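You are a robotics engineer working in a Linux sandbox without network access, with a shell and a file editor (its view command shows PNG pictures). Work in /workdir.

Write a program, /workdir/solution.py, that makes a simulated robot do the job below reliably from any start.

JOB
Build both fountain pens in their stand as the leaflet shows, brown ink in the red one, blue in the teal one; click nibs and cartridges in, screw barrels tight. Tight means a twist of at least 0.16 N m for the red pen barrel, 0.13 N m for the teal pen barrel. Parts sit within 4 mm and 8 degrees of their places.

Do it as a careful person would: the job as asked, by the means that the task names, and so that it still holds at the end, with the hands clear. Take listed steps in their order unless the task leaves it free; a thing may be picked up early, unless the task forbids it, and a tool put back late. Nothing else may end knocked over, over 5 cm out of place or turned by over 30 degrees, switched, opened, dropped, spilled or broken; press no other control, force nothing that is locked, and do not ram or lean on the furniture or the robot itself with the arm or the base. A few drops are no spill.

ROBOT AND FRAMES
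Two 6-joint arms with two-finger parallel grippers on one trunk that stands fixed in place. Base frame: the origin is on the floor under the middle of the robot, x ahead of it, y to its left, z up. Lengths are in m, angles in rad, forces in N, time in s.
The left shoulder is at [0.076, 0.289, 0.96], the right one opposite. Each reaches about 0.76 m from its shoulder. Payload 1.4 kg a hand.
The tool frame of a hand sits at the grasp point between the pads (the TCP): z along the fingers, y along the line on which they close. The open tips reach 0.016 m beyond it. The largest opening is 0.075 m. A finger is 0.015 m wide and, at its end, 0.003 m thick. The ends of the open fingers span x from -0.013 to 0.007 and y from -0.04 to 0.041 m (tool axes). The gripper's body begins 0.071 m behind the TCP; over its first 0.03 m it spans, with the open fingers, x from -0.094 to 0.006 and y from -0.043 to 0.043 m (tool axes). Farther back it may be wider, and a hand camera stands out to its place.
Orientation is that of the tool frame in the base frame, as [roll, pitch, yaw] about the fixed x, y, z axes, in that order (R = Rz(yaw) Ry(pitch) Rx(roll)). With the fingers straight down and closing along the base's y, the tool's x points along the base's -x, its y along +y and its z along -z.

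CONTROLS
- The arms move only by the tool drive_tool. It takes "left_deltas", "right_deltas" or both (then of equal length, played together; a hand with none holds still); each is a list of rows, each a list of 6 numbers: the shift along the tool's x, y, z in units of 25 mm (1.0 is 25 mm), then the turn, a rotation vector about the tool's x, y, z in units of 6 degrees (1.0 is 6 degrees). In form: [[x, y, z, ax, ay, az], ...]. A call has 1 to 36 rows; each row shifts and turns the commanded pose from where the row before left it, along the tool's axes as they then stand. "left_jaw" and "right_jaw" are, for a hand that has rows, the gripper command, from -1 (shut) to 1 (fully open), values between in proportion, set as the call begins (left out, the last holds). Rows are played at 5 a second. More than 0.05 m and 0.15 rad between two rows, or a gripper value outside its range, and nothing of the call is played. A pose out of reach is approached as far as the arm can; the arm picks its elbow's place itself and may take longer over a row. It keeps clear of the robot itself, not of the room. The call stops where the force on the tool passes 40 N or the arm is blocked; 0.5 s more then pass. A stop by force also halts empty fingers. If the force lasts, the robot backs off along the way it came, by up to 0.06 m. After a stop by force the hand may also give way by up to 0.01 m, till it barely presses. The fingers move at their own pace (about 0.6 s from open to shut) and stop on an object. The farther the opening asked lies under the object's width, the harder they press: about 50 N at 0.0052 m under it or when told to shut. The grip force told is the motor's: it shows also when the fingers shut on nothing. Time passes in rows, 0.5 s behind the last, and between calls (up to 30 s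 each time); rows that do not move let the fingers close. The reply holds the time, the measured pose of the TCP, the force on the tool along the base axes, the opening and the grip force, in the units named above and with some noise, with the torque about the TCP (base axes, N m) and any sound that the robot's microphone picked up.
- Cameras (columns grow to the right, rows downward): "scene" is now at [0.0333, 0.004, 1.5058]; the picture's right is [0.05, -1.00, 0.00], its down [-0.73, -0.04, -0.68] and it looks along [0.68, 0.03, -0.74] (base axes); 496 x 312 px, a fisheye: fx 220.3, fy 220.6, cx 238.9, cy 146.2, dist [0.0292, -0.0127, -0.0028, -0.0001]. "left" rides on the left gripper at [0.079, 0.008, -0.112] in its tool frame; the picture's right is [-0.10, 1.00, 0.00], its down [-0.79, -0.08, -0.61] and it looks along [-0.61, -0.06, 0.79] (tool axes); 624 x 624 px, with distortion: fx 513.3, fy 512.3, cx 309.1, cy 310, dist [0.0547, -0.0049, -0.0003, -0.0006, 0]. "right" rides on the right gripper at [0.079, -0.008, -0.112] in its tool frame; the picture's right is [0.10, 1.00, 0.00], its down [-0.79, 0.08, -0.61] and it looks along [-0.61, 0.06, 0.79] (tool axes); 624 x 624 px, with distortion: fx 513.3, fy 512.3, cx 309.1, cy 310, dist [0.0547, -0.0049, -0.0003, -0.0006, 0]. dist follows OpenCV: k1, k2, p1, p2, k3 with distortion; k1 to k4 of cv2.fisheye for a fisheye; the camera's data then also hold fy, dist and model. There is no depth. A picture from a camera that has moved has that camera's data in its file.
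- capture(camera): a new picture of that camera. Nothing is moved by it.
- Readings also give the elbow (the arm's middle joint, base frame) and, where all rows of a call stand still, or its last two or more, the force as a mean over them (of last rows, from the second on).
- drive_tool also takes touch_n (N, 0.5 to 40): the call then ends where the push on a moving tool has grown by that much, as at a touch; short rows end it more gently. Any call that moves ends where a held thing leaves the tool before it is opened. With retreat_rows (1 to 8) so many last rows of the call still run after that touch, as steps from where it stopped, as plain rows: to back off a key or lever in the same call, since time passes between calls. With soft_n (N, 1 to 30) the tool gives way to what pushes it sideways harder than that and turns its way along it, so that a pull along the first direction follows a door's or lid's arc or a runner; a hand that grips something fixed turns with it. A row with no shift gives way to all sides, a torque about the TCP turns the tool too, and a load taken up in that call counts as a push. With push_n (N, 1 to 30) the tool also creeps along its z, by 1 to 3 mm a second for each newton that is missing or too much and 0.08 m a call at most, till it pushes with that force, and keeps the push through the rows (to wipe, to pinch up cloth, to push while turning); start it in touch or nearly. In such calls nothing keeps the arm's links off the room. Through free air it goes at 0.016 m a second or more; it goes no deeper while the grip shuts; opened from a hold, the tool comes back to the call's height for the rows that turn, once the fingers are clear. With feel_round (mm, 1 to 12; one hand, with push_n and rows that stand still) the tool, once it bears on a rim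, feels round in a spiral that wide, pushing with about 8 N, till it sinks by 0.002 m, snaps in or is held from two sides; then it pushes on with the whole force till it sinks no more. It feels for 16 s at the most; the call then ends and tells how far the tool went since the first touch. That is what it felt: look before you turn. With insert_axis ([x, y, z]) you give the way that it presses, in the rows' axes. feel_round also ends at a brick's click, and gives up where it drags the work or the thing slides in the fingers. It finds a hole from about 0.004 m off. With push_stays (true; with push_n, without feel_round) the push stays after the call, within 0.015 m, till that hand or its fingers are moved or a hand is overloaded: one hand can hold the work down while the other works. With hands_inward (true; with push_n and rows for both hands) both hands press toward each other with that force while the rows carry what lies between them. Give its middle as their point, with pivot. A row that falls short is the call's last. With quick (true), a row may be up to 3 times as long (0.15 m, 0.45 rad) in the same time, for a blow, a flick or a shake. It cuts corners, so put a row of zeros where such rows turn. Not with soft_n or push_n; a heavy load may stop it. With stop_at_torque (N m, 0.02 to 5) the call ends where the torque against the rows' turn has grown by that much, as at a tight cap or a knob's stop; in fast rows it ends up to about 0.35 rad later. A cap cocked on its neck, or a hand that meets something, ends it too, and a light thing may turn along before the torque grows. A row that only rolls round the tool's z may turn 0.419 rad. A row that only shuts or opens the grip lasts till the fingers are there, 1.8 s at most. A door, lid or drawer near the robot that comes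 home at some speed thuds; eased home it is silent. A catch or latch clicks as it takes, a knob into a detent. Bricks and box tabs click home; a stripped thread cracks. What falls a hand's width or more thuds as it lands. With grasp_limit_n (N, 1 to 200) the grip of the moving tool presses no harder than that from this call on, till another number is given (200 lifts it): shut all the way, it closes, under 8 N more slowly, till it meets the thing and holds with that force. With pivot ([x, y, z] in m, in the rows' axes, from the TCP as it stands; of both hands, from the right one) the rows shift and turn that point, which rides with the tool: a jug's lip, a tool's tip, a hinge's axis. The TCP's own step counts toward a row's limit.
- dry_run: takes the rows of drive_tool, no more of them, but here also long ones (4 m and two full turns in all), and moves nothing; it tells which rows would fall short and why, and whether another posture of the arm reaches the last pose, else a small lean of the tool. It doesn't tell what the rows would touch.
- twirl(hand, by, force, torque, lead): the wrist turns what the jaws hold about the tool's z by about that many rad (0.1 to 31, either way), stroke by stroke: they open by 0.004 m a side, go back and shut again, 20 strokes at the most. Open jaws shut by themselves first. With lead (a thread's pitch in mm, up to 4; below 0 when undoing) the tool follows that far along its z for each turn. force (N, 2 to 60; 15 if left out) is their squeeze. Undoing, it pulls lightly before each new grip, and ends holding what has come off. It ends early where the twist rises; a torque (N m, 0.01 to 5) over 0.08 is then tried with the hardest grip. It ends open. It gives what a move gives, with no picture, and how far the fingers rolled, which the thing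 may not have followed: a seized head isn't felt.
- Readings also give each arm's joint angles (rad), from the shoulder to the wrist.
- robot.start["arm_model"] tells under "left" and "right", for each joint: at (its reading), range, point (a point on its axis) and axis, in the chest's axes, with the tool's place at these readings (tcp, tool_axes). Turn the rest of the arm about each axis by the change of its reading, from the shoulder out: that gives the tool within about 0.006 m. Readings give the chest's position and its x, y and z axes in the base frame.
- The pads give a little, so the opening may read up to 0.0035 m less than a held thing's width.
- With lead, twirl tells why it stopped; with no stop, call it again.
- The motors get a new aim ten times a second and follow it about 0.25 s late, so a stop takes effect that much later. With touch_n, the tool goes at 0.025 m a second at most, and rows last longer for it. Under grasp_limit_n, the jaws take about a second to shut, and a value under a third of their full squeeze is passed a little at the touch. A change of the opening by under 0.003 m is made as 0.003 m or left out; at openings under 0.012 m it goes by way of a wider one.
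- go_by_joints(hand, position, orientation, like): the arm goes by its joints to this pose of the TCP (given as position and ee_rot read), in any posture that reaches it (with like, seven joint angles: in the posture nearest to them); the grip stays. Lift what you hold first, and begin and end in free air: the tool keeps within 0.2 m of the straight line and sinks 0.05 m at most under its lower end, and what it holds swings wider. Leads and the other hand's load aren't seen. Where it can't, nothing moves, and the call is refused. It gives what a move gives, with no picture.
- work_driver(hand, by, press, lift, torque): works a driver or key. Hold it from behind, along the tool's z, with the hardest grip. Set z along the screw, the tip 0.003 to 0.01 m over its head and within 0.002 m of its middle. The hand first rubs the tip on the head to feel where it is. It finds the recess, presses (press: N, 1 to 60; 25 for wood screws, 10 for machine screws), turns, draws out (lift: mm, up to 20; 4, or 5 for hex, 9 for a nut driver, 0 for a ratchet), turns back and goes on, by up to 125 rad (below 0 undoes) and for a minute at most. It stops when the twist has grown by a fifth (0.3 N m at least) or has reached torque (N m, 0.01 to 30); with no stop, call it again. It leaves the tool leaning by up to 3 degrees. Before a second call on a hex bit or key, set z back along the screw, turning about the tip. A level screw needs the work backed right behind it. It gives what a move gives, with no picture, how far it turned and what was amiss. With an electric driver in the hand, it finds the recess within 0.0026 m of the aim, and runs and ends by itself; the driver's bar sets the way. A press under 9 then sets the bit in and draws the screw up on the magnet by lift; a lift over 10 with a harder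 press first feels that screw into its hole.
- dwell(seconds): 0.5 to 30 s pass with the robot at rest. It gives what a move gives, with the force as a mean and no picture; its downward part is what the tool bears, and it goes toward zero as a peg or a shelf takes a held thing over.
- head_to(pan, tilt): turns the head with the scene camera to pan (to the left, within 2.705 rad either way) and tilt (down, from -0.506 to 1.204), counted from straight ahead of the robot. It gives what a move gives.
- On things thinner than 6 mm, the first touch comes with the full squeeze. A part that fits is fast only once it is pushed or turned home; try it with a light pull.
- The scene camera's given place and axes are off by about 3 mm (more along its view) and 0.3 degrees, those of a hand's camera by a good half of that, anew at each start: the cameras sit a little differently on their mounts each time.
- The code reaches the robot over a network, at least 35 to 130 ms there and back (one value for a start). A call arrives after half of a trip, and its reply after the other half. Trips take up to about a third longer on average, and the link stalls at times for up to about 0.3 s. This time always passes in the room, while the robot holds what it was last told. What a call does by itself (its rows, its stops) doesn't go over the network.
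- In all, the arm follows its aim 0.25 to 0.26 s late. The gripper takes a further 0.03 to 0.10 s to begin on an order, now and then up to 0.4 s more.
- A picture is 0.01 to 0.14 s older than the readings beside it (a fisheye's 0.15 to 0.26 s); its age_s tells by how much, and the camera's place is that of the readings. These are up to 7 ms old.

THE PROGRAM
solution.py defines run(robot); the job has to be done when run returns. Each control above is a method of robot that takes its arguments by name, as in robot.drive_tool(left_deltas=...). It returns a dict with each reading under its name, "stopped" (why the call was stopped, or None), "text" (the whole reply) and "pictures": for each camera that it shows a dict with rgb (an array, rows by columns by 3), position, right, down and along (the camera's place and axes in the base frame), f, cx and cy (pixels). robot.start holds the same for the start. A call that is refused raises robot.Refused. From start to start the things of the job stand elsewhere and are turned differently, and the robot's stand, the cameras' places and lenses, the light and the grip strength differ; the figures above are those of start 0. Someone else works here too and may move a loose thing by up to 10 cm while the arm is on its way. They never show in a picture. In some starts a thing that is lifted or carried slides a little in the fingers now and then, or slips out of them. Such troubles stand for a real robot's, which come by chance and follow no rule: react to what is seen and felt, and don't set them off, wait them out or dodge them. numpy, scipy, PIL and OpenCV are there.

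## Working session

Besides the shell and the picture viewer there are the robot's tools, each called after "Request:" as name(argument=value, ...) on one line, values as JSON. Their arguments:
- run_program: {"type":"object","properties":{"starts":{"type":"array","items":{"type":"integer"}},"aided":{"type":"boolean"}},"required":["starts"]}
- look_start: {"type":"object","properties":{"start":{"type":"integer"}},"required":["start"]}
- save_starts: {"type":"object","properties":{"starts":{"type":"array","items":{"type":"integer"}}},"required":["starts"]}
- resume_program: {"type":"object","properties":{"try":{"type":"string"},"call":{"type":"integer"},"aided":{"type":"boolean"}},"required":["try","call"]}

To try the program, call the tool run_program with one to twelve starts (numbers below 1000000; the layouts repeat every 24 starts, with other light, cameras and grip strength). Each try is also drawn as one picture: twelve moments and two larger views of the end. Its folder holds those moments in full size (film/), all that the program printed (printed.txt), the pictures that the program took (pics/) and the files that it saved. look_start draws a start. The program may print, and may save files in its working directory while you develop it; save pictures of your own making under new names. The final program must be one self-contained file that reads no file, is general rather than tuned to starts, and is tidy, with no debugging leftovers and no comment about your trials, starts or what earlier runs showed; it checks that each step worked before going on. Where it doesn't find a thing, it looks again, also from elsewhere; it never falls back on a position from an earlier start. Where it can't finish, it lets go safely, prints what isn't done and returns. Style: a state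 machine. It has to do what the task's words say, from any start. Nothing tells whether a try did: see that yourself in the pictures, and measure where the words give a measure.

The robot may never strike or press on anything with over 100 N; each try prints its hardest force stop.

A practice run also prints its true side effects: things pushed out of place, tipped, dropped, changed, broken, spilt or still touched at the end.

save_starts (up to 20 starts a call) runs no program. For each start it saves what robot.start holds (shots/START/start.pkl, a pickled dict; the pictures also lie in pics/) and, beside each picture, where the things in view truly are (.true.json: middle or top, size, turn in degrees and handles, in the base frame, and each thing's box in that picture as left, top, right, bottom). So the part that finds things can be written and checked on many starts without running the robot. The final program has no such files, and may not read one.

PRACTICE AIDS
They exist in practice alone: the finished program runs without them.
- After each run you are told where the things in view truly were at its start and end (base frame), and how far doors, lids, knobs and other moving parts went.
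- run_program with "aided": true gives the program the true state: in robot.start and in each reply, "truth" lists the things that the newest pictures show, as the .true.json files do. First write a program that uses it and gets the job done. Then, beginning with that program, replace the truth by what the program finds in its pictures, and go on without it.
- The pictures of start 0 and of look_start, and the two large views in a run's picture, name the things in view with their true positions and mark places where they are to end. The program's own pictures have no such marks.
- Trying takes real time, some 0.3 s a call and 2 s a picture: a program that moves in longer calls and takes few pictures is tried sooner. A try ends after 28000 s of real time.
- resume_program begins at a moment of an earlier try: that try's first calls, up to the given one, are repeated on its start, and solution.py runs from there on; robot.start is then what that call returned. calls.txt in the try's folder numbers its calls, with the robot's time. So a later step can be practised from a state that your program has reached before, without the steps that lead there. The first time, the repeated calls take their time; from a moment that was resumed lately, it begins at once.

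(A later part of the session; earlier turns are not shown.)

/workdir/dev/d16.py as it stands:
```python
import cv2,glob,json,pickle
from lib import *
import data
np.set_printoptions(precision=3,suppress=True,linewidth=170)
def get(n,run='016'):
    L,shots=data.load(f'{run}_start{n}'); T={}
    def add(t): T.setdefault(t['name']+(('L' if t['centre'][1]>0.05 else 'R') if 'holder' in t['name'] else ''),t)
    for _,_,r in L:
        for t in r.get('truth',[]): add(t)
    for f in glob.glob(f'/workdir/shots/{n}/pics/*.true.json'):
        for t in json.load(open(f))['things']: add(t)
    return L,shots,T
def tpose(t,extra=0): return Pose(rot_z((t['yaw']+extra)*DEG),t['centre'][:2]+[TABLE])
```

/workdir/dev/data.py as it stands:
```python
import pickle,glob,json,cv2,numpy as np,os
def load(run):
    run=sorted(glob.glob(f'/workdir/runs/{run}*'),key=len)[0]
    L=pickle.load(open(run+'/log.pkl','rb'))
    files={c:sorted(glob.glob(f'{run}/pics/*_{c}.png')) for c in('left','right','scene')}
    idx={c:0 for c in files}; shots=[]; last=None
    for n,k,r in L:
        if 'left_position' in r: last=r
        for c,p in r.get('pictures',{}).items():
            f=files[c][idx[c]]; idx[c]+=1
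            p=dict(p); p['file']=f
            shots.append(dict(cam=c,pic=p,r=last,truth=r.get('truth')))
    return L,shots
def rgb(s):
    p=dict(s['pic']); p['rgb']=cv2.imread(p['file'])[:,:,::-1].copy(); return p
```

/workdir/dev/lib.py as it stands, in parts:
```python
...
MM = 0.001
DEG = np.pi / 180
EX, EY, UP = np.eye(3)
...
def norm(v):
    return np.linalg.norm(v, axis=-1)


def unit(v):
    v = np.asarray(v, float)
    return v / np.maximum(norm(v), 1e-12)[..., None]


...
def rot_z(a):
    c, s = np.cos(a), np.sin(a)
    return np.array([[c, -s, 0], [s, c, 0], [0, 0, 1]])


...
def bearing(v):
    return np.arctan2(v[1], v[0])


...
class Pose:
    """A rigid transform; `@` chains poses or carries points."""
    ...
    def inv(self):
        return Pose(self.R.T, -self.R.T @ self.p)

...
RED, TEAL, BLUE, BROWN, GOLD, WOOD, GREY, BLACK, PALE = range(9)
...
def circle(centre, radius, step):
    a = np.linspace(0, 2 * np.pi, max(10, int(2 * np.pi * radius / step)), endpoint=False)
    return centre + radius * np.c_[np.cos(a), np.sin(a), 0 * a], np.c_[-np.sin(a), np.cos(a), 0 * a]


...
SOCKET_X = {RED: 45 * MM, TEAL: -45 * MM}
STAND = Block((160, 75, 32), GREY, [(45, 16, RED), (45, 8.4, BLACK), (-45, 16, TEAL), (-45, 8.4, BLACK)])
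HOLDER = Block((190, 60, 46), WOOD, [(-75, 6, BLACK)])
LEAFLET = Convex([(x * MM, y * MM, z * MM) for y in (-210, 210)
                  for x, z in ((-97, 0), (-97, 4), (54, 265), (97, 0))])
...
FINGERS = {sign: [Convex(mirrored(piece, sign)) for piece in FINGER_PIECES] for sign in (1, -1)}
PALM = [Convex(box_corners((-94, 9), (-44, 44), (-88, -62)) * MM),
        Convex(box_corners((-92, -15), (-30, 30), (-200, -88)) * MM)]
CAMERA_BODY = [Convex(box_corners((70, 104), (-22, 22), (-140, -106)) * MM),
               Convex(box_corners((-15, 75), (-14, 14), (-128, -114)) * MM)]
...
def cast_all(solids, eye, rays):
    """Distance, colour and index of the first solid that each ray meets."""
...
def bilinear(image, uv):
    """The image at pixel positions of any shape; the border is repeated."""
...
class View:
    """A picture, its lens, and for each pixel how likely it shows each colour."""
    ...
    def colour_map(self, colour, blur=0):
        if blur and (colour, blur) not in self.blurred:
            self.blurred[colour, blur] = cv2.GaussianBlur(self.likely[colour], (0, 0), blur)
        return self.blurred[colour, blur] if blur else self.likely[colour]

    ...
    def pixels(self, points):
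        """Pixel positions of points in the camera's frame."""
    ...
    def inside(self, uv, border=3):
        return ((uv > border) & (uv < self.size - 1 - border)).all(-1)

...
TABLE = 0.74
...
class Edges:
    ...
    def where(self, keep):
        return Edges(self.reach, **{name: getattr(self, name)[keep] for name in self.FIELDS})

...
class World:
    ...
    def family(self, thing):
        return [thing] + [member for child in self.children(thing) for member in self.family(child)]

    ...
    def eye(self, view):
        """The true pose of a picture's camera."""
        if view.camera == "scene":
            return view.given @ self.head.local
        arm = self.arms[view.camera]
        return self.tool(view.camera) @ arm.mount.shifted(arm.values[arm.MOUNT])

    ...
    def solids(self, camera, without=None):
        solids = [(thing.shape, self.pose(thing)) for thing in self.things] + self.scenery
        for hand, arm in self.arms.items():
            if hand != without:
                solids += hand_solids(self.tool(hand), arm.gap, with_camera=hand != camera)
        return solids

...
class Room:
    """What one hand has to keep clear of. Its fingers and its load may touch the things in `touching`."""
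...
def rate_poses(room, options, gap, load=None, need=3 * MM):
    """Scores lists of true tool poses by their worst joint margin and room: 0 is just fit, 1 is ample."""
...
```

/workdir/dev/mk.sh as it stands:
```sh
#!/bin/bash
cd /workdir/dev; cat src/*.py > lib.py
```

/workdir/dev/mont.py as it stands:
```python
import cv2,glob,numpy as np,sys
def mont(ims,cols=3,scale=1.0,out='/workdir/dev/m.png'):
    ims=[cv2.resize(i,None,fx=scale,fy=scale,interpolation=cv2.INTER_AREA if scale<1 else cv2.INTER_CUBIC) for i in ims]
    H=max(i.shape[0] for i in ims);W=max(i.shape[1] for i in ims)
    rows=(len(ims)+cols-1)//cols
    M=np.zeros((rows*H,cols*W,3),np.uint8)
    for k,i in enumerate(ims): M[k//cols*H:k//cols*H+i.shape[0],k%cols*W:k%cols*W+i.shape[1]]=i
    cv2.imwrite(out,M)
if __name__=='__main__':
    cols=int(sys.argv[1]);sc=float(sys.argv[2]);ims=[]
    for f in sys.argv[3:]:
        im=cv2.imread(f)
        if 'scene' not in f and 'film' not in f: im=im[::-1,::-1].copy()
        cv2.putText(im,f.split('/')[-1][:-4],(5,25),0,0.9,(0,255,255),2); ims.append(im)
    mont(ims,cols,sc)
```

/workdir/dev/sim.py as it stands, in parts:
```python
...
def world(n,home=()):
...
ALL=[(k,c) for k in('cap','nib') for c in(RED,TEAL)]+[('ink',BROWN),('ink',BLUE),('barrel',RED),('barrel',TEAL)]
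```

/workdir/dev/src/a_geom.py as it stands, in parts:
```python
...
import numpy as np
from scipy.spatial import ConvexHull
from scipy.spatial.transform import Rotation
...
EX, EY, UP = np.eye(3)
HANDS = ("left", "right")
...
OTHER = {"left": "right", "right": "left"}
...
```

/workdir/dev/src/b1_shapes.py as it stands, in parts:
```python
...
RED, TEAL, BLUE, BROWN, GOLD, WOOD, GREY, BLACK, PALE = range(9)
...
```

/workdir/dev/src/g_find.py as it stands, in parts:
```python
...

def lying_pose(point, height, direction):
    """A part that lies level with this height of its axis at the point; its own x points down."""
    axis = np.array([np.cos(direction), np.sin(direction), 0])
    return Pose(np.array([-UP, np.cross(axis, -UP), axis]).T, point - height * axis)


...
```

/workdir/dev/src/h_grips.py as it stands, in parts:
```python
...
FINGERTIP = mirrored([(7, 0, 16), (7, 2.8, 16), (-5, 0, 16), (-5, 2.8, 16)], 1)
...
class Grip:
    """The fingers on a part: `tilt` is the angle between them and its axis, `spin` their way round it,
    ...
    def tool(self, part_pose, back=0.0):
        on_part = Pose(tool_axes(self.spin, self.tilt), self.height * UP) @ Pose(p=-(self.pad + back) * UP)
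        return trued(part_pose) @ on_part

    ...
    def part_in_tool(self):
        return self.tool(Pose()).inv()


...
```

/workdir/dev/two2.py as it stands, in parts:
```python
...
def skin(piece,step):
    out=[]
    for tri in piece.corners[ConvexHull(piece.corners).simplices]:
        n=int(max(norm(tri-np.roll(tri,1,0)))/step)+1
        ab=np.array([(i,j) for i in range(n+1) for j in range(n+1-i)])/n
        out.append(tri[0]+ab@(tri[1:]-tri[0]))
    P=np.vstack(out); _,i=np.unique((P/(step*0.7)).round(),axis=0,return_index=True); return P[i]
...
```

```bash
cd /workdir; grep -v "^ look" runs/012_start21/printed.txt | cut -c1-170 | sed -n 8,58p; cat dev/two2.py
```

```text
True
at call 21 miss [-0.6  0.3  0.5] [-0.1  0.7  0.1] F [-0.9, -0.2, -2.0] [-0.01, -0.1, 0.06] gap 0.0316 0.0 
shut call 22 miss [-0.1 -0.2  0.4] [-0.2  0.5 -0. ] F [-3.8, 1.8, -0.7] [-0.03, -0.12, 0.04] gap 0.0146 49.9 
press 3 call 24 miss [ 0.2 -0.3  5.4] [-0.7  0.1 -0.1] F [-1.7, -0.3, 5.3] [0.08, 0.07, 0.01] gap 0.0146 50.5 
     red nib section ([0.451, 0.06, 0.8], 162.0, 1, '')
press 7 call 25 miss [ 0.5 -0.3  5.8] [-0.7  0.  -0.1] F [0.2, -1.1, 10.2] [0.04, 0.07, 0.05] gap 0.0146 50.2 
     red nib section ([0.451, 0.06, 0.8], 162.0, 0, '')
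press 11 call 26 miss [ 1.  -0.1  7.1] [-0.7 -0.1  0.2] F [2.2, -2.0, 13.6] [0.05, 0.06, 0.1] gap 0.0146 50.3 
     red nib section ([0.45, 0.06, 0.8], 162.0, 0, '')
press 15 call 27 miss [ 1.5 -0.1  7.8] [-0.6 -0.3  0.2] F [1.5, -2.9, 17.3] [0.05, 0.08, 0.08] gap 0.0146 50.1 
     red nib section ([0.45, 0.06, 0.8], 162.0, 0, '')
press 19 call 28 miss [ 1.9 -0.3  9.4] [-0.7 -0.3  0.3] F [-1.2, -0.1, 21.7] [-0.06, 0.07, 0.04] gap 0.0146 49.8 
     red nib section ([0.45, 0.06, 0.8], 162.0, 0, '')
press 23 call 29 miss [ 4.3 -1.3 11.2] [-0.8 -0.8  0.3] F [0.1, -1.3, 24.8] [-0.07, 0.05, 0.04] gap 0.0146 50.0 
     red nib section ([0.45, 0.06, 0.8], 162.0, 0, '')
press 27 call 30 miss [ 5.  -1.8 14.3] [-1.  -1.1  0.3] F [0.9, -0.6, 27.0] [-0.12, 0.1, 0.08] gap 0.0146 50.0 
     red nib section ([0.45, 0.06, 0.8], 162.0, 0, '')
press 31 call 31 miss [ 6.9 -2.5 17.2] [-1.2 -1.6  0.3] F [-0.9, -0.6, 29.5] [-0.11, 0.01, 0.07] gap 0.0146 50.2 
     red nib section ([0.45, 0.06, 0.799], 162.0, 0, '')
press 15 call 32 miss [ 1.4 -0.2  8.2] [-0.7 -0.2  0.3] F [-0.9, 0.0, 17.3] [-0.04, 0.04, 0.06] gap 0.0146 50.9 
     red nib section ([0.451, 0.06, 0.8], 162.0, 0, '')
press 0 call 33 miss [0.8 2.  3. ] [-0.3  0.3  0.2] F [7.7, -4.2, -0.1] [0.09, -0.07, -0.06] gap 0.0146 50.0 
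     red nib section ([0.45, 0.059, 0.8], 162.0, 0, '')
     red nib section ([0.45, 0.059, 0.8], 162.0, 0, '')
pull 4 call 35 miss [0.2 0.8 1.6] [-0.2  0.   0.1] F [-1.1, 1.5, -2.4] [0.04, -0.14, -0.07] gap 0.0146 50.4 
     red nib section ([0.45, 0.059, 0.802], 162.0, 0, '')
     red desk pen cap ([0.45, 0.059, 0.78], -13.0, 0, '')
pull 8 call 36 miss [-0.7 -0.4 -2.3] [-0.3 -0.2  0. ] F [-1.8, 0.0, -3.4] [0.04, -0.13, 0.07] gap 0.0146 49.6 
     red nib section ([0.451, 0.06, 0.806], 162.0, 0, '')
     red desk pen cap ([0.451, 0.06, 0.784], -13.0, 0, '')
pull 12 call 37 miss [-0.7  0.2 -4.7] [-0.1 -0.2 -0.5] F [2.4, -0.4, -3.7] [0.02, -0.11, -0.05] gap 0.0146 49.7 
     red nib section ([0.451, 0.059, 0.808], 162.0, 0, '')
     red desk pen cap ([0.45, 0.059, 0.786], -12.0, 0, '')
     red nib section ([0.451, 0.059, 0.808], 162.0, 0, '')
     red desk pen cap ([0.45, 0.059, 0.786], -12.0, 0, '')
press 0 call 39 miss [1.1 1.9 0.3] [-0.1  0.2 -0.3] F [9.2, -3.3, -0.8] [0.05, 0.06, 0.0] gap 0.0146 49.8 
     red nib section ([0.45, 0.059, 0.804], 162.0, 0, '')
press 8 call 40 miss [2.3 1.1 7.2] [-0.4  0.1  0.2] F [-1.9, 1.3, 8.9] [-0.02, 0.08, 0.06] gap 0.0146 50.3 
     red nib section ([0.45, 0.059, 0.8], 162.0, 0, '')
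press 0 call 41 miss [1.2 1.8 3.4] [-0.1  0.4  0.1] F [4.6, -0.2, -1.0] [-0.05, -0.04, -0.04] gap 0.0146 49.7 
     red nib section ([0.45, 0.059, 0.8], 162.0, 0, '')
open call 42  F [6.0, -3.3, -0.4] [0.09, -0.12, -0.05] gap 0.0336 0.0 
[ 0.234  1.095 17.7  ] [-0.012 -0.038  0.999]
     red nib section ([0.451, 0.059, 0.8], 162.0, 0, '')
     red desk pen cap ([0.451, 0.059, 0.778], -13.0, 0, '')
grip 0.6709034240424647 right 25.0 20.0
True
far call 47 miss [ 3.7 -5.5  1.5] [-0.2 -1.2  0.2] F [1.5, -1.4, 3.4] [-0.01, 0.13, 0.1] gap 0.0336 0.2 
near call 51 miss [ 0.9 -4.7  2.9] [ 0.1 -0.1  0.8] F [-5.1, 0.0, 0.9] [-0.06, 0.12, -0.11] gap 0.0244 0.0 
True
at call 56 miss [-0.9  1.   0.4] [-0.3 -0.3  0.3] F [-5.2, -2.0, 0.9] [0.07, 0.11, -0.01] gap 0.0244 0.0 
from sim import *
from scipy.spatial import cKDTree
import functools
def skin(piece,step):
    out=[]
    for tri in piece.corners[ConvexHull(piece.corners).simplices]:
        n=int(max(norm(tri-np.roll(tri,1,0)))/step)+1
        ab=np.array([(i,j) for i in range(n+1) for j in range(n+1-i)])/n
        out.append(tri[0]+ab@(tri[1:]-tri[0]))
    P=np.vstack(out); _,i=np.unique((P/(step*0.7)).round(),axis=0,return_index=True); return P[i]
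FS=np.vstack([skin(p,0.003) for p in FINGERS[1]]); BS=np.vstack([skin(p,0.005) for p in PALM+CAMERA_BODY])
FW=np.vstack([p.wire(0.006) for p in FINGERS[1]]); BW=np.vstack([p.wire(0.008) for p in PALM+CAMERA_BODY])
def both(F,B,gap): f=F+[0,gap/2,0]; return np.vstack([f,f*[1,-1,1],B])
@functools.cache
def tree(g): return cKDTree(both(FS,BS,g))
def pair(A,ga,B,gb):
    r=A.inv()@B; a,b=both(FW,BW,ga),both(FW,BW,gb)
    return min((tree(ga).query(r@b,distance_upper_bound=.03)[0]-0.03*norm(b)).min(),(tree(gb).query(r.inv()@a,distance_upper_bound=.03)[0]-0.03*norm(a)).min())
SP=np.arange(0,360,10)
HT=[(t,z) for t in(-65,-55,-45,-35,50,57,64,70) for z in(46,56,66)]
TT=[(t,z,p) for t in(-70,-55,-40,-25,0,20,35,50,65,80) for z,p in([(45,12)] if abs(t)>30 else [(50,8)])]
def HG(h,t,s,z): return Grip(h,t*DEG,s*DEG+(np.pi if t<0 else 0),z*MM,14*MM)
def TG(h,t,s,z,p): return Grip(h,t*DEG,s*DEG+(np.pi if t<0 else 0),(73+z)*MM,p*MM)
if __name__=='__main__':
    print(np.degrees([bearing(HG('left',t,0,50).tool(Pose()).axis) for t in(50,-50)]))
    C=np.array([[[pair(HG('left',a[0],0,a[1]).tool(Pose()),.015,TG('left',b[0],s,*b[1:]).tool(Pose()),.024) for s in SP[:19]] for b in TT] for a in HT])
    C=np.concatenate([C,C[...,17:0:-1]],-1); np.save('pair.npy',C)
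    print([b[0] for b in TT])
    for i,a in enumerate(HT): print(a,(C[i]>0.005).sum(1)*10,(C[i,:,18]/MM).clip(0,30).round())
```

```bash
cd /workdir/dev; export OMP_NUM_THREADS=1; python3 - <<'E'
s=open('src/g_find.py').read()
new='''

class Pattern:
    """How a big thing shows: flat outlines with these colours inside, and marks of (points, colour)."""

    def __init__(self, outlines, colours, marks=(), yaws=range(0, 360, 10)):
        self.anchor = outlines[0].mean(0)
        self.colours, self.marks, self.yaws = colours, marks, np.array(yaws) * DEG
        points, outward = [], []
        for outline in outlines:
            normal = np.cross(outline[1] - outline[0], outline[2] - outline[1])
            for a, b in zip(outline, np.roll(outline, -1, 0)):
                count = int(norm(b - a) / 0.035) + 1
                points.append(a + np.outer((np.arange(count) + 0.5) / count, b - a))
                outward.append(np.tile(unit(np.cross(b - a, normal)), (count, 1)))
        self.points, self.outward = np.vstack(points), np.vstack(outward)

    def scores(self, view, eye, places, reach):
        """Rates rows of (x, y of the anchor, yaw); the outlines are probed this far to both sides."""
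        def shown(points, colour_map):
            turned = (points - self.anchor) @ [1, 1j, 0] * np.exp(1j * places[:, 2:]) + places[:, :2] @ [[1], [1j]]
            heights = np.broadcast_to(TABLE + points[:, 2], turned.shape)
            return bilinear(colour_map, view.pixels(eye.inv() @ np.dstack([turned.real, turned.imag, heights])))

        inner = view.likely[self.colours].sum(0)
        score = shown(self.points - reach * self.outward, inner).mean(1)
        score -= shown(self.points + reach * self.outward, 1 + inner - view.likely[PALE]).mean(1) / 2
        for points, colour in self.marks:
            score += 0.5 * shown(points, view.colour_map(colour, 1)).mean(1)
        return score

    def spot(self, view, eye, solids):
        """The likeliest pose that none of the solids hides, and its score."""
        grid = np.mgrid[0.15:1.0:0.009, -0.6:0.6:0.009, :1].reshape(3, -1).T + (TABLE + self.anchor[2]) * UP
        uv = view.pixels(eye.inv() @ grid)
        grid = grid[view.inside(uv) & (bilinear(view.likely[self.colours].sum(0), uv) > 0.4)]
        grid = grid[np.isinf(cast_all(solids, eye.p, unit(grid - eye.p))[0])]
        if not len(grid):
            return 0.0, None
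        tries = np.vstack([grid * [1, 1, 0] + yaw * UP for yaw in self.yaws])
        scores = np.concatenate([self.scores(view, eye, some, 0.014) for some in np.array_split(tries, len(self.yaws))])
        place = tries[scores.argmax()]
        steps = np.mgrid[-3:4, -3:4, -3:4].reshape(3, -1).T * [MM, MM, 0.7 * DEG]
        for size, reach in ((4, 0.010), (2, 0.006), (1, 0.004)):
            tries = place + size * steps
            place = tries[self.scores(view, eye, tries, reach).argmax()]
        R = rot_z(place[2])
        return scores.max(), Pose(R, np.r_[place[:2], TABLE] - R @ (self.anchor * [1, 1, 0]))


def block_outline(block, height):
    x, y = block.size[:2] / 2
    return np.array([(x, y, height), (-x, y, height), (-x, -y, height), (x, -y, height)])


def on_leaflet(*corners):
    """From mm to the right of the page's middle and up from its foot."""
    return np.array([(-96.5 + 0.5 * up, -right, 0.866 * up) for right, up in corners]) * MM


STAND_PATTERN = Pattern([block_outline(STAND, 0.024)], [GREY, BLACK],
                        [(circle([x, 0, STAND.height], 0.012, 0.01)[0], colour) for colour, x in SOCKET_X.items()])
HOLDER_PATTERN = Pattern([block_outline(HOLDER, 0.023)], [WOOD, BROWN, GOLD], yaws=range(0, 180, 10))
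LEAFLET_PATTERN = Pattern([on_leaflet((52, 39), (52, 102), (190, 102), (190, 39)),
                           on_leaflet((-89, 33), (-70, 70), (30, 57), (13, 20)),
                           on_leaflet((-201, 186), (-187, 214), (-109, 205), (-124, 175))],
                          [GREY, BLACK], yaws=range(-80, 81, 4))
'''
i=s.index('\n\ndef lying_pose')
s=s[:i]+new+s[i:]
open('src/g_find.py','w').write(s)
E
./mk.sh; cat > t.py <<'E'
from d16 import *
import time
from mont import mont
ims=[]
def err(P,t,extra,mod=360):
    if t is None: return '   -'
    Q=tpose(t,extra); return '%s %.1f'%(((P.p-Q.p)[:2]/MM).round(0),(np.degrees(bearing(P.R[:,0])-bearing(Q.R[:,0]))+mod/2)%mod-mod/2)
for n in range(12):
    L,shots,T=get(n)
    for s in [s for s in shots if s['cam']=='scene'][1:]:
        v=View('scene',data.rgb(s)); eye=v.given; t0=time.time(); solids=[]; out=''
        sc,P=LEAFLET_PATTERN.spot(v,eye,solids); solids.append((LEAFLET,P)); out+='leaf %.2f %s'%(sc,err(P,T.get('pen leaflet'),90))
        sc,P=STAND_PATTERN.spot(v,eye,solids); solids.append((STAND,P)); out+=' | stand %.2f %s'%(sc,err(P,T.get('pen stand'),180))
        out+=' (%.2f)'%STAND_PATTERN.spot(v,eye,solids)[0]
        for k in range(3):
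            sc,P=HOLDER_PATTERN.spot(v,eye,solids); solids.append((HOLDER,P)); out+=' | %.2f %s'%(sc,err(P,T.get('pen part holder'+('L' if P.p[1]>0.05 else 'R')),0,180) if k<2 else '')
        print(n,out,'%.1fs'%(time.time()-t0))
E
python3 t.py
```

```text
0 leaf 0.87 [-3. -1.] -0.7 | stand 1.41 [6. 6.] 0.3 (0.54) | 0.90 [-11.   7.] -0.4 | 0.78 [-8. -1.] 0.2 | 0.45  0.4s
0 leaf 0.88 [-2.  1.] -0.7 | stand 1.43 [6. 6.] 0.3 (0.63) | 0.89 [-10.   6.] -0.4 | 0.76 [-6. -2.] -0.5 | 0.44  0.5s
1 leaf 0.94    - | stand 1.39 [7. 6.] 1.2 (0.54) | 0.89 [-8.  9.] -0.7 | 0.80 [-7. 12.] 3.3 | 0.47  0.5s
1 leaf 0.92    - | stand 1.43 [4. 9.] -0.2 (0.58) | 0.90 [-9.  9.] -0.5 | 0.80 [-12.  10.] 2.6 | 0.47  0.5s
2 leaf 0.91    - | stand 1.49 [ 1. -1.] 0.1 (0.38) | 0.85 [-9.  5.] 1.5 | 0.83 [-10.  -1.] -0.4 | 0.47  0.4s
2 leaf 0.93    - | stand 1.47 [ 2. -1.] -0.6 (0.61) | 0.86 [-10.  -1.] 0.3 | 0.85 [-6.  7.] 1.5 | 0.50  0.4s
3 leaf 0.90 [1. 0.] 0.2 | stand 1.54 [4. 4.] -0.2 (0.57) | 0.89 [-4.  9.] 0.6 | 0.85 [-2. -1.] 1.2 | 0.50  0.4s
3 leaf 0.91 [-1.  3.] 0.4 | stand 1.57 [2. 6.] -0.9 (0.61) | 0.90 [-7. 10.] -0.1 | 0.85 [-2. -0.] 0.3 | 0.47  0.4s
4 leaf 0.94 [ 5. -4.] -0.4 | stand 1.44 [9. 1.] -0.8 (0.58) | 0.87 [-3.  2.] -0.1 | 0.85 [-1.  3.] 1.0 | 0.51  0.4s
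4 leaf 0.93 [ 2. -1.] -0.4 | stand 1.42 [6. 3.] -0.8 (0.61) | 0.85 [-3.  3.] 1.0 | 0.82 [-1. -4.] -0.1 | 0.51  0.5s
5 leaf 0.92    - | stand 1.46 [ 6. -1.] -0.2 (0.58) | 0.89 [-9.  0.] 0.7 | 0.81 [-2. 10.] 0.7 | 0.49  0.4s
5 leaf 0.93    - | stand 1.39 [ 8. -1.] -0.9 (0.57) | 0.88 [-8. -2.] -0.7 | 0.85 [-2. 10.] 2.1 | 0.50  0.5s
6 leaf 0.93 [1. 4.] -0.4 | stand 1.53 [6. 7.] 0.6 (0.44) | 0.89 [-3.  7.] 0.9 | 0.88 [-4.  6.] 0.4 | 0.49  0.4s
6 leaf 0.91 [-3.  7.] 0.3 | stand 1.41 [2. 9.] 0.6 (0.65) | 0.90 [-6.  8.] 0.2 | 0.88 [-7. 11.] 2.5 | 0.51  0.5s
7 leaf 0.92 [-2. -0.] 0.0 | stand 1.37 [2. 2.] -0.2 (0.73) | 0.93 [-8.  3.] -1.1 | 0.87 [-5.  8.] 0.4 | 0.45  0.4s
7 leaf 0.91 [-4. -0.] 0.0 | stand 1.41 [-3.  3.] 1.9 (0.69) | 0.91 [-9.  5.] 2.5 | 0.91 [-10.   5.] -0.4 | 0.47  0.5s
8 leaf 0.93    - | stand 1.41 [4. 2.] 0.3 (0.38) | 0.91 [-5.  4.] -0.9 | 0.89 [-4.  2.] 1.2 | 0.48  0.4s
8 leaf 0.90    - | stand 1.44 [2. 2.] -1.1 (0.62) | 0.93 [-6.  3.] -0.9 | 0.89 [-5.  3.] 1.2 | 0.51  0.5s
9 leaf 0.91    - | stand 1.49 [9. 2.] 0.0 (0.45) | 0.95 [1. 0.] 0.6 | 0.81 [ 3. 12.] 0.6 | 0.44  0.4s
9 leaf 0.91    - | stand 1.51 [8. 3.] 0.0 (0.58) | 0.93 [-1.  1.] 0.6 | 0.86 [-1. -3.] 0.6 | 0.47  0.5s
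10 leaf 0.91    - | stand 1.40 [ 2. -6.] 0.9 (0.51) | 0.88 [-10.  -6.] 1.3 | 0.86 [-11.  -9.] 0.4 | 0.48  0.4s
10 leaf 0.93    - | stand 1.40 [ 3. -4.] 0.9 (0.58) | 0.87 [-10.  -6.] -0.8 | 0.86 [-11.  -8.] -0.3 | 0.49  0.5s
11 leaf 0.89    - | stand 1.35 [9. 6.] -0.5 (0.45) | 0.86 [-2. 10.] 1.6 | 0.59    - | 0.39  0.6s
11 leaf 0.89    - | stand 1.39 [9. 8.] -0.5 (0.59) | 0.86 [-5. 13.] 0.2 | 0.56    - | 0.39  0.6s
```

```bash
cd /workdir/dev; export OMP_NUM_THREADS=1
python3 - <<'E'
s=open('src/a_geom.py').read()
s=s.replace("from scipy.spatial import ConvexHull","from scipy.spatial import ConvexHull, cKDTree")
open('src/a_geom.py','w').write(s)
s=open('src/b1_shapes.py').read()
s=s.replace('''    @functools.cache
    def balls(self):
        points = self.wire(''','''    def skin(self, step):
        """Points all over the hull."""
        points = []
        for face in self.corners[ConvexHull(self.corners).simplices]:
            n = int(norm(face - np.roll(face, 1, 0)).max() / step) + 1
            shares = np.array([(i, j) for i in range(n + 1) for j in range(n + 1 - i)]) / n
            points.append(face[0] + shares @ (face[1:] - face[0]))
        points = np.vstack(points)
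        return points[np.unique((points / (0.7 * step)).round(), axis=0, return_index=True)[1]]

    @functools.cache
    def balls(self):
        points = self.wire(''')
open('src/b1_shapes.py','w').write(s)
s=open('src/h_grips.py').read()
s+='''


def standing_grip(hand, tilt, spin, reach, pad=10 * MM):
    """A grip whose fingertips come down to this height of the part."""
    lowest = (FINGERTIP[:, 0] * np.sin(tilt) + (FINGERTIP[:, 2] - pad) * np.cos(tilt)).max()
    return Grip(hand, tilt, spin, reach + lowest, pad)


# Screwing takes both hands, since the pen turns freely in its socket. Heights count from the cap's foot.
SPINS = np.arange(0, 360, 10) * DEG
HOLDS = [(tilt * DEG, reach * MM) for tilt in (-65, -55, -45, 50, 57, 64, 70) for reach in (36, 46, 56)]
TURNS = [(tilt * DEG, 112 * MM) for tilt in (-55, -40, -25, 0, 12, 24, 36, 50, 65, 80)]
HOLD_PAD = 11.5 * MM
TURN_GAP = 27 * MM


def hand_points(gap, fine):
    points = [piece.skin(3 * MM) if fine else piece.wire(7 * MM) for piece in FINGERS[1]]
    finger = np.vstack(points) + gap / 2 * EY
    body = [piece.skin(5 * MM) if fine else piece.wire(12 * MM) for piece in PALM + CAMERA_BODY]
    return np.vstack([finger, finger * [1, -1, 1]] + body)


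@functools.cache
def room_between_hands():
    """The room between the hands for each hold, each turning grip and each spin of one against the other."""
    trees = [cKDTree(hand_points(gap, True)) for gap in (15 * MM, TURN_GAP)]
    wires = [hand_points(gap, False) for gap in (TURN_GAP, 15 * MM)]
    table = np.zeros((len(HOLDS), len(TURNS), len(SPINS)))
    for (i, hold), (j, turn), k in itertools.product(enumerate(HOLDS), enumerate(TURNS), range(len(SPINS) // 2 + 1)):
        between = (standing_grip(None, hold[0], 0, hold[1], HOLD_PAD).part_in_tool()
                   @ standing_grip(None, turn[0], SPINS[k], turn[1]).tool(Pose()))
        table[i, j, k] = table[i, j, -k] = min(
            (np.minimum(tree.query(pose @ wire, distance_upper_bound=0.025)[0], 0.025) - 0.03 * norm(wire)).min()
            for tree, wire, pose in zip(trees, wires, (between, between.inv())))
    return table


def screwing_plans(world, cap):
    """Triples of the holding grip, the turning grip at the start of a stroke, and its angle; the best first."""
    pen = Pose(p=world.pose(cap).p)
    plans = []
    for hand in HANDS:
        holds = [standing_grip(hand, tilt, spin, reach, HOLD_PAD) for tilt, reach in HOLDS for spin in SPINS]
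        turns = [standing_grip(OTHER[hand], tilt, spin, reach) for tilt, reach in TURNS for spin in SPINS]
        hold_scores, turn_scores = (
            rate_poses(Room(world, grips[0].hand, world.family(cap), without_other_arm=True),
                       [[grip.tool(pen), grip.tool(pen, 0.04)] for grip in grips], TURN_GAP, [])
            for grips in (holds, turns))
        for i in np.flatnonzero(hold_scores > 0):
            between = np.roll(room_between_hands()[i // len(SPINS)], i % len(SPINS), 1)
            worst = np.minimum(turn_scores.reshape(between.shape), (between - 3 * MM) / (10 * MM))
            for steps in range(1, 16):
                worst = np.minimum(worst, np.roll(worst, 1, 1))
                ease = np.minimum(worst.ravel(), 0.7) - 0.6 * np.abs(np.sin(np.repeat(TURNS, len(SPINS), 0)[:, 0]))
                j = np.where(worst.ravel() > 0, ease, -np.inf).argmax()
                if steps >= 2 and worst.flat[j] > 0:
                    score = ease[j] + 0.6 * min(hold_scores[i], 0.7) + 0.3 * np.log(steps)
                    plans.append((score, holds[i], turns[j], steps * SPINS[1], worst.flat[j], hold_scores[i]))
    return [plan[1:] for plan in sorted(plans, key=lambda plan: -plan[0])]
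'''
open('src/h_grips.py','w').write(s)
E
./mk.sh; cat > t.py <<'E'
from sim import *
import time
t=time.time(); C=room_between_hands(); print(time.time()-t)
for n in range(24):
    w,P,T=world(n,ALL)
    for c in(RED,TEAL):
        t=time.time(); pl=screwing_plans(w,P['cap',c]); 
        def f(p): return '%s hold %d/%d/%d turn %d/%d by %d  (%.2f %.2f)'%(p[0].hand,p[0].tilt/DEG,p[0].spin/DEG,p[0].height/MM,p[1].tilt/DEG,p[1].spin/DEG,p[2]/DEG,p[3],p[4])
        print(n,c,w.pose(P['cap',c]).p[:2].round(2),len(pl),pl and f(pl[0]),'%.1fs'%(time.time()-t))
E
python3 t.py
```

```text
5.3839685916900635
0 0 [0.57 0.06] 0 [] 0.8s
0 1 [ 0.57 -0.03] 0 [] 0.8s
no holder 1 L
1 0 [0.55 0.01] 101 left hold -65/80/62 turn 36/80 by 90  (1.01 0.25) 0.8s
1 1 [0.47 0.06] 140 left hold -55/80/62 turn 65/100 by 80  (0.74 0.69) 1.0s
2 0 [ 0.47 -0.08] 115 left hold -65/70/62 turn 36/100 by 119  (1.05 0.58) 0.9s
2 1 [ 0.39 -0.04] 449 left hold -65/200/62 turn 0/80 by 150  (0.50 0.58) 1.1s
3 0 [0.34 0.1 ] 139 right hold -65/170/62 turn 0/40 by 150  (0.50 0.58) 1.1s
3 1 [0.42 0.04] 96 right hold -45/290/42 turn -25/80 by 20  (0.75 0.86) 1.1s
4 0 [0.51 0.  ] 65 left hold -65/80/62 turn 36/90 by 100  (1.05 0.58) 0.9s
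4 1 [0.42 0.01] 257 left hold -65/70/62 turn 36/119 by 140  (0.74 0.58) 1.1s
5 0 [ 0.54 -0.07] 57 left hold -55/80/52 turn 50/90 by 40  (1.08 0.45) 0.7s
5 1 [ 0.45 -0.06] 201 left hold -65/70/62 turn 36/110 by 130  (1.05 0.58) 1.0s
6 0 [0.48 0.03] 139 right hold -65/280/62 turn 36/10 by 110  (1.05 0.38) 0.9s
6 1 [0.39 0.02] 578 right hold -65/160/62 turn 0/70 by 50  (0.71 0.58) 1.1s
7 0 [0.41 0.12] 123 right hold -55/170/42 turn 0/10 by 40  (1.01 0.24) 1.0s
7 1 [0.5  0.08] 37 right hold -55/280/42 turn 50/320 by 59  (0.56 0.05) 0.8s
8 0 [0.48 0.01] 137 left hold -65/70/62 turn 36/100 by 119  (1.05 0.25) 0.9s
8 1 [0.41 0.07] 84 right hold -65/160/62 turn 0/29 by 150  (0.46 0.58) 1.1s
9 0 [0.41 0.04] 241 right hold -65/160/62 turn 0/70 by 50  (0.66 0.58) 1.2s
9 1 [0.48 0.09] 148 right hold -65/290/62 turn 36/20 by 119  (1.05 0.53) 0.9s
no holder 10 R
10 0 [0.53 0.05] 52 left hold -55/80/62 turn 80/50 by 70  (0.70 1.06) 0.8s
10 1 [ 0.54 -0.03] 11 right hold -45/280/62 turn 80/10 by 40  (0.92 0.69) 0.8s
no holder 11 L
11 0 [ 0.55 -0.01] 78 right hold -45/280/62 turn 80/340 by 59  (1.05 0.53) 0.8s
11 1 [0.61 0.05] 4 right hold 70/90/64 turn 50/320 by 40  (0.05 0.18) 0.7s
12 0 [0.43 0.02] 107 left hold -55/80/62 turn 65/110 by 90  (1.10 0.82) 1.1s
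12 1 [0.37 0.09] 105 right hold -65/160/62 turn 0/29 by 150  (0.50 0.58) 1.1s
13 0 [ 0.44 -0.06] 285 left hold -65/70/62 turn 36/110 by 130  (1.05 0.58) 1.0s
13 1 [ 0.53 -0.09] 38 left hold -45/80/42 turn 65/90 by 50  (0.67 0.24) 0.8s
14 0 [0.4  0.11] 184 right hold -65/290/62 turn 0/80 by 70  (0.62 0.05) 1.0s
14 1 [0.32 0.12] 333 right hold -65/170/62 turn 0/40 by 150  (0.50 0.58) 1.1s
15 0 [0.57 0.01] 19 left hold -45/90/52 turn 80/29 by 29  (0.74 0.44) 0.8s
15 1 [ 0.56 -0.08] 0 [] 0.7s
16 0 [0.37 0.01] 212 right hold -65/150/62 turn 0/59 by 50  (0.70 0.58) 1.2s
16 1 [0.44 0.07] 158 right hold -65/160/62 turn 0/80 by 40  (0.62 0.58) 1.0s
17 0 [0.53 0.05] 0 [] 0.9s
17 1 [0.55 0.14] 0 [] 0.8s
18 0 [ 0.38 -0.05] 458 left hold -65/200/62 turn 0/80 by 150  (0.50 0.58) 1.1s
18 1 [ 0.45 -0.11] 119 left hold -65/70/62 turn 36/110 by 130  (0.93 0.58) 0.9s
19 0 [0.44 0.01] 27 right hold -65/150/62 turn 12/290 by 40  (0.34 0.58) 1.0s
19 1 [0.46 0.1 ] 98 right hold -65/160/62 turn 0/80 by 29  (0.60 0.58) 0.9s
20 0 [ 0.45 -0.07] 30 left hold -65/200/62 turn 0/310 by 29  (0.61 0.58) 0.9s
20 1 [0.45 0.02] 84 left hold -55/80/62 turn 50/110 by 50  (0.73 0.50) 0.9s
21 0 [0.45 0.06] 48 right hold -65/160/62 turn 0/80 by 20  (0.62 0.58) 1.0s
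21 1 [ 0.44 -0.03] 60 left hold -65/200/62 turn 12/119 by 59  (0.34 0.58) 1.0s
22 0 [0.46 0.03] 62 right hold -45/290/52 turn 80/20 by 59  (0.74 0.85) 1.0s
22 1 [0.5  0.11] 0 [] 0.8s
23 0 [ 0.41 -0.02] 223 left hold -65/70/62 turn 36/119 by 140  (1.02 0.39) 1.0s
23 1 [ 0.32 -0.02] 588 left hold -65/190/62 turn 0/90 by 150  (0.50 0.58) 1.2s
```

```bash
cd /workdir/dev; export OMP_NUM_THREADS=1; cat x1.py; python3 - <<'E'
import pickle,glob,numpy as np
F=[]
for r in glob.glob('/workdir/runs/016*'):
    L=pickle.load(open(r+'/log.pkl','rb'))
    for n,k,x in L:
        for h in('left','right'):
            if h+'_deltas' in k: F.append(x[h+'_ft_force'])
for r in ('009','011','012','013'):
    L=pickle.load(open(glob.glob(f'/workdir/runs/{r}*')[0]+'/log.pkl','rb'))
    for n,k,x in L:
        for h in('left','right'):
            if h+'_deltas' in k and x[h+'_finger_gap']>0.02: F.append(x[h+'_ft_force'])
F=np.array(F); print(len(F),np.percentile(np.linalg.norm(F,axis=1),[50,90,97,99,100]).round(1),np.percentile(F[:,2],[0,1,10,50,90,97,99,100]).round(1))
print(L[5][2]['text'])
E
```

```text
def main(robot):
    x=X(robot); x.setup(); rig,w=x.rig,x.w
    for h,c,name in(('left',RED,'red desk pen cap'),('right',TEAL,'teal desk pen cap')):
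        cap=x.P['cap',c]
        x.pick(h,cap,47*MM,30*DEG,0.04)
        at=x.align(h,cap,lambda:w.pose(x.stand)@Pose(p=[SOCKET_X[c],0,10*MM]),22*MM,[x.stand])
        for up in(19,16,12,8,4,0,-4):
            rig.slide(h,at(up*MM),free=False); x.say(h,'down %d'%up,at(up*MM),cap.local.p)
        x.look(OTHER[h],'in'); print(x.truth[name])
        goal=at(0); x.press(h,goal,cap.local.p,(3,6,10,15,20,25),name); x.look(OTHER[h],'pressed'); x.press(h,goal,cap.local.p,(12,0),name)
        rig.jaw(h,0.034); x.say(h,'open',goal)
        w.hand_over(cap,x.stand,0.01); w.doubt(cap,2*DEG,2*MM)
        rig.slide(h,w.tool(h)@Pose(p=[0,0,-0.05])); x.look(h,'after'); x.look(OTHER[h],'after'); print(cap.local.p/MM,cap.local.axis,x.truth[name])
        for a in HANDS: rig.travel(a,parked(a))
183 [ 5.4  8.8 17.1 28.6 36.3] [-5.1 -4.8 -3.8  0.5  3.4 12.5 24.8 31.7]
t: 531.6
left_position: [0.2678, 0.4232, 1.0019]
left_ee_rot: [3.131, 0.167, 3.14]
left_ft_force: [1.8, 3.8, 2.9]
left_torque: [0.01, 0.1, -0.04]
left_finger_gap: 0.075
left_grasp_force: 0.0
left_joint angles: [-0.497, -0.106, 0.0, 1.822, 1.272, 1.499, -0.494]
left_elbow: [0.0531, 0.2961, 1.222]
right_position: [0.2638, -0.4163, 0.9992]
right_ee_rot: [3.124, 0.152, -3.135]
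right_ft_force: [-2.5, 3.3, -0.3]
right_torque: [0.0, 0.12, -0.05]
right_finger_gap: 0.0338
right_grasp_force: 0.1
right_joint angles: [-0.492, -0.108, 0.0, 1.834, 1.288, 1.482, -0.496]
right_elbow: [0.0521, -0.2961, 1.2221]
chest position: [0.0, -0.0001, 0.96]
chest axes: [[1.0, 0.0, 0.0], [0.0, 1.0, 0.0], [0.0, 0.0, 1.0]]
head pan, tilt: [-0.002, 1.0]
stops so far: 3, the hardest at 41 N
```

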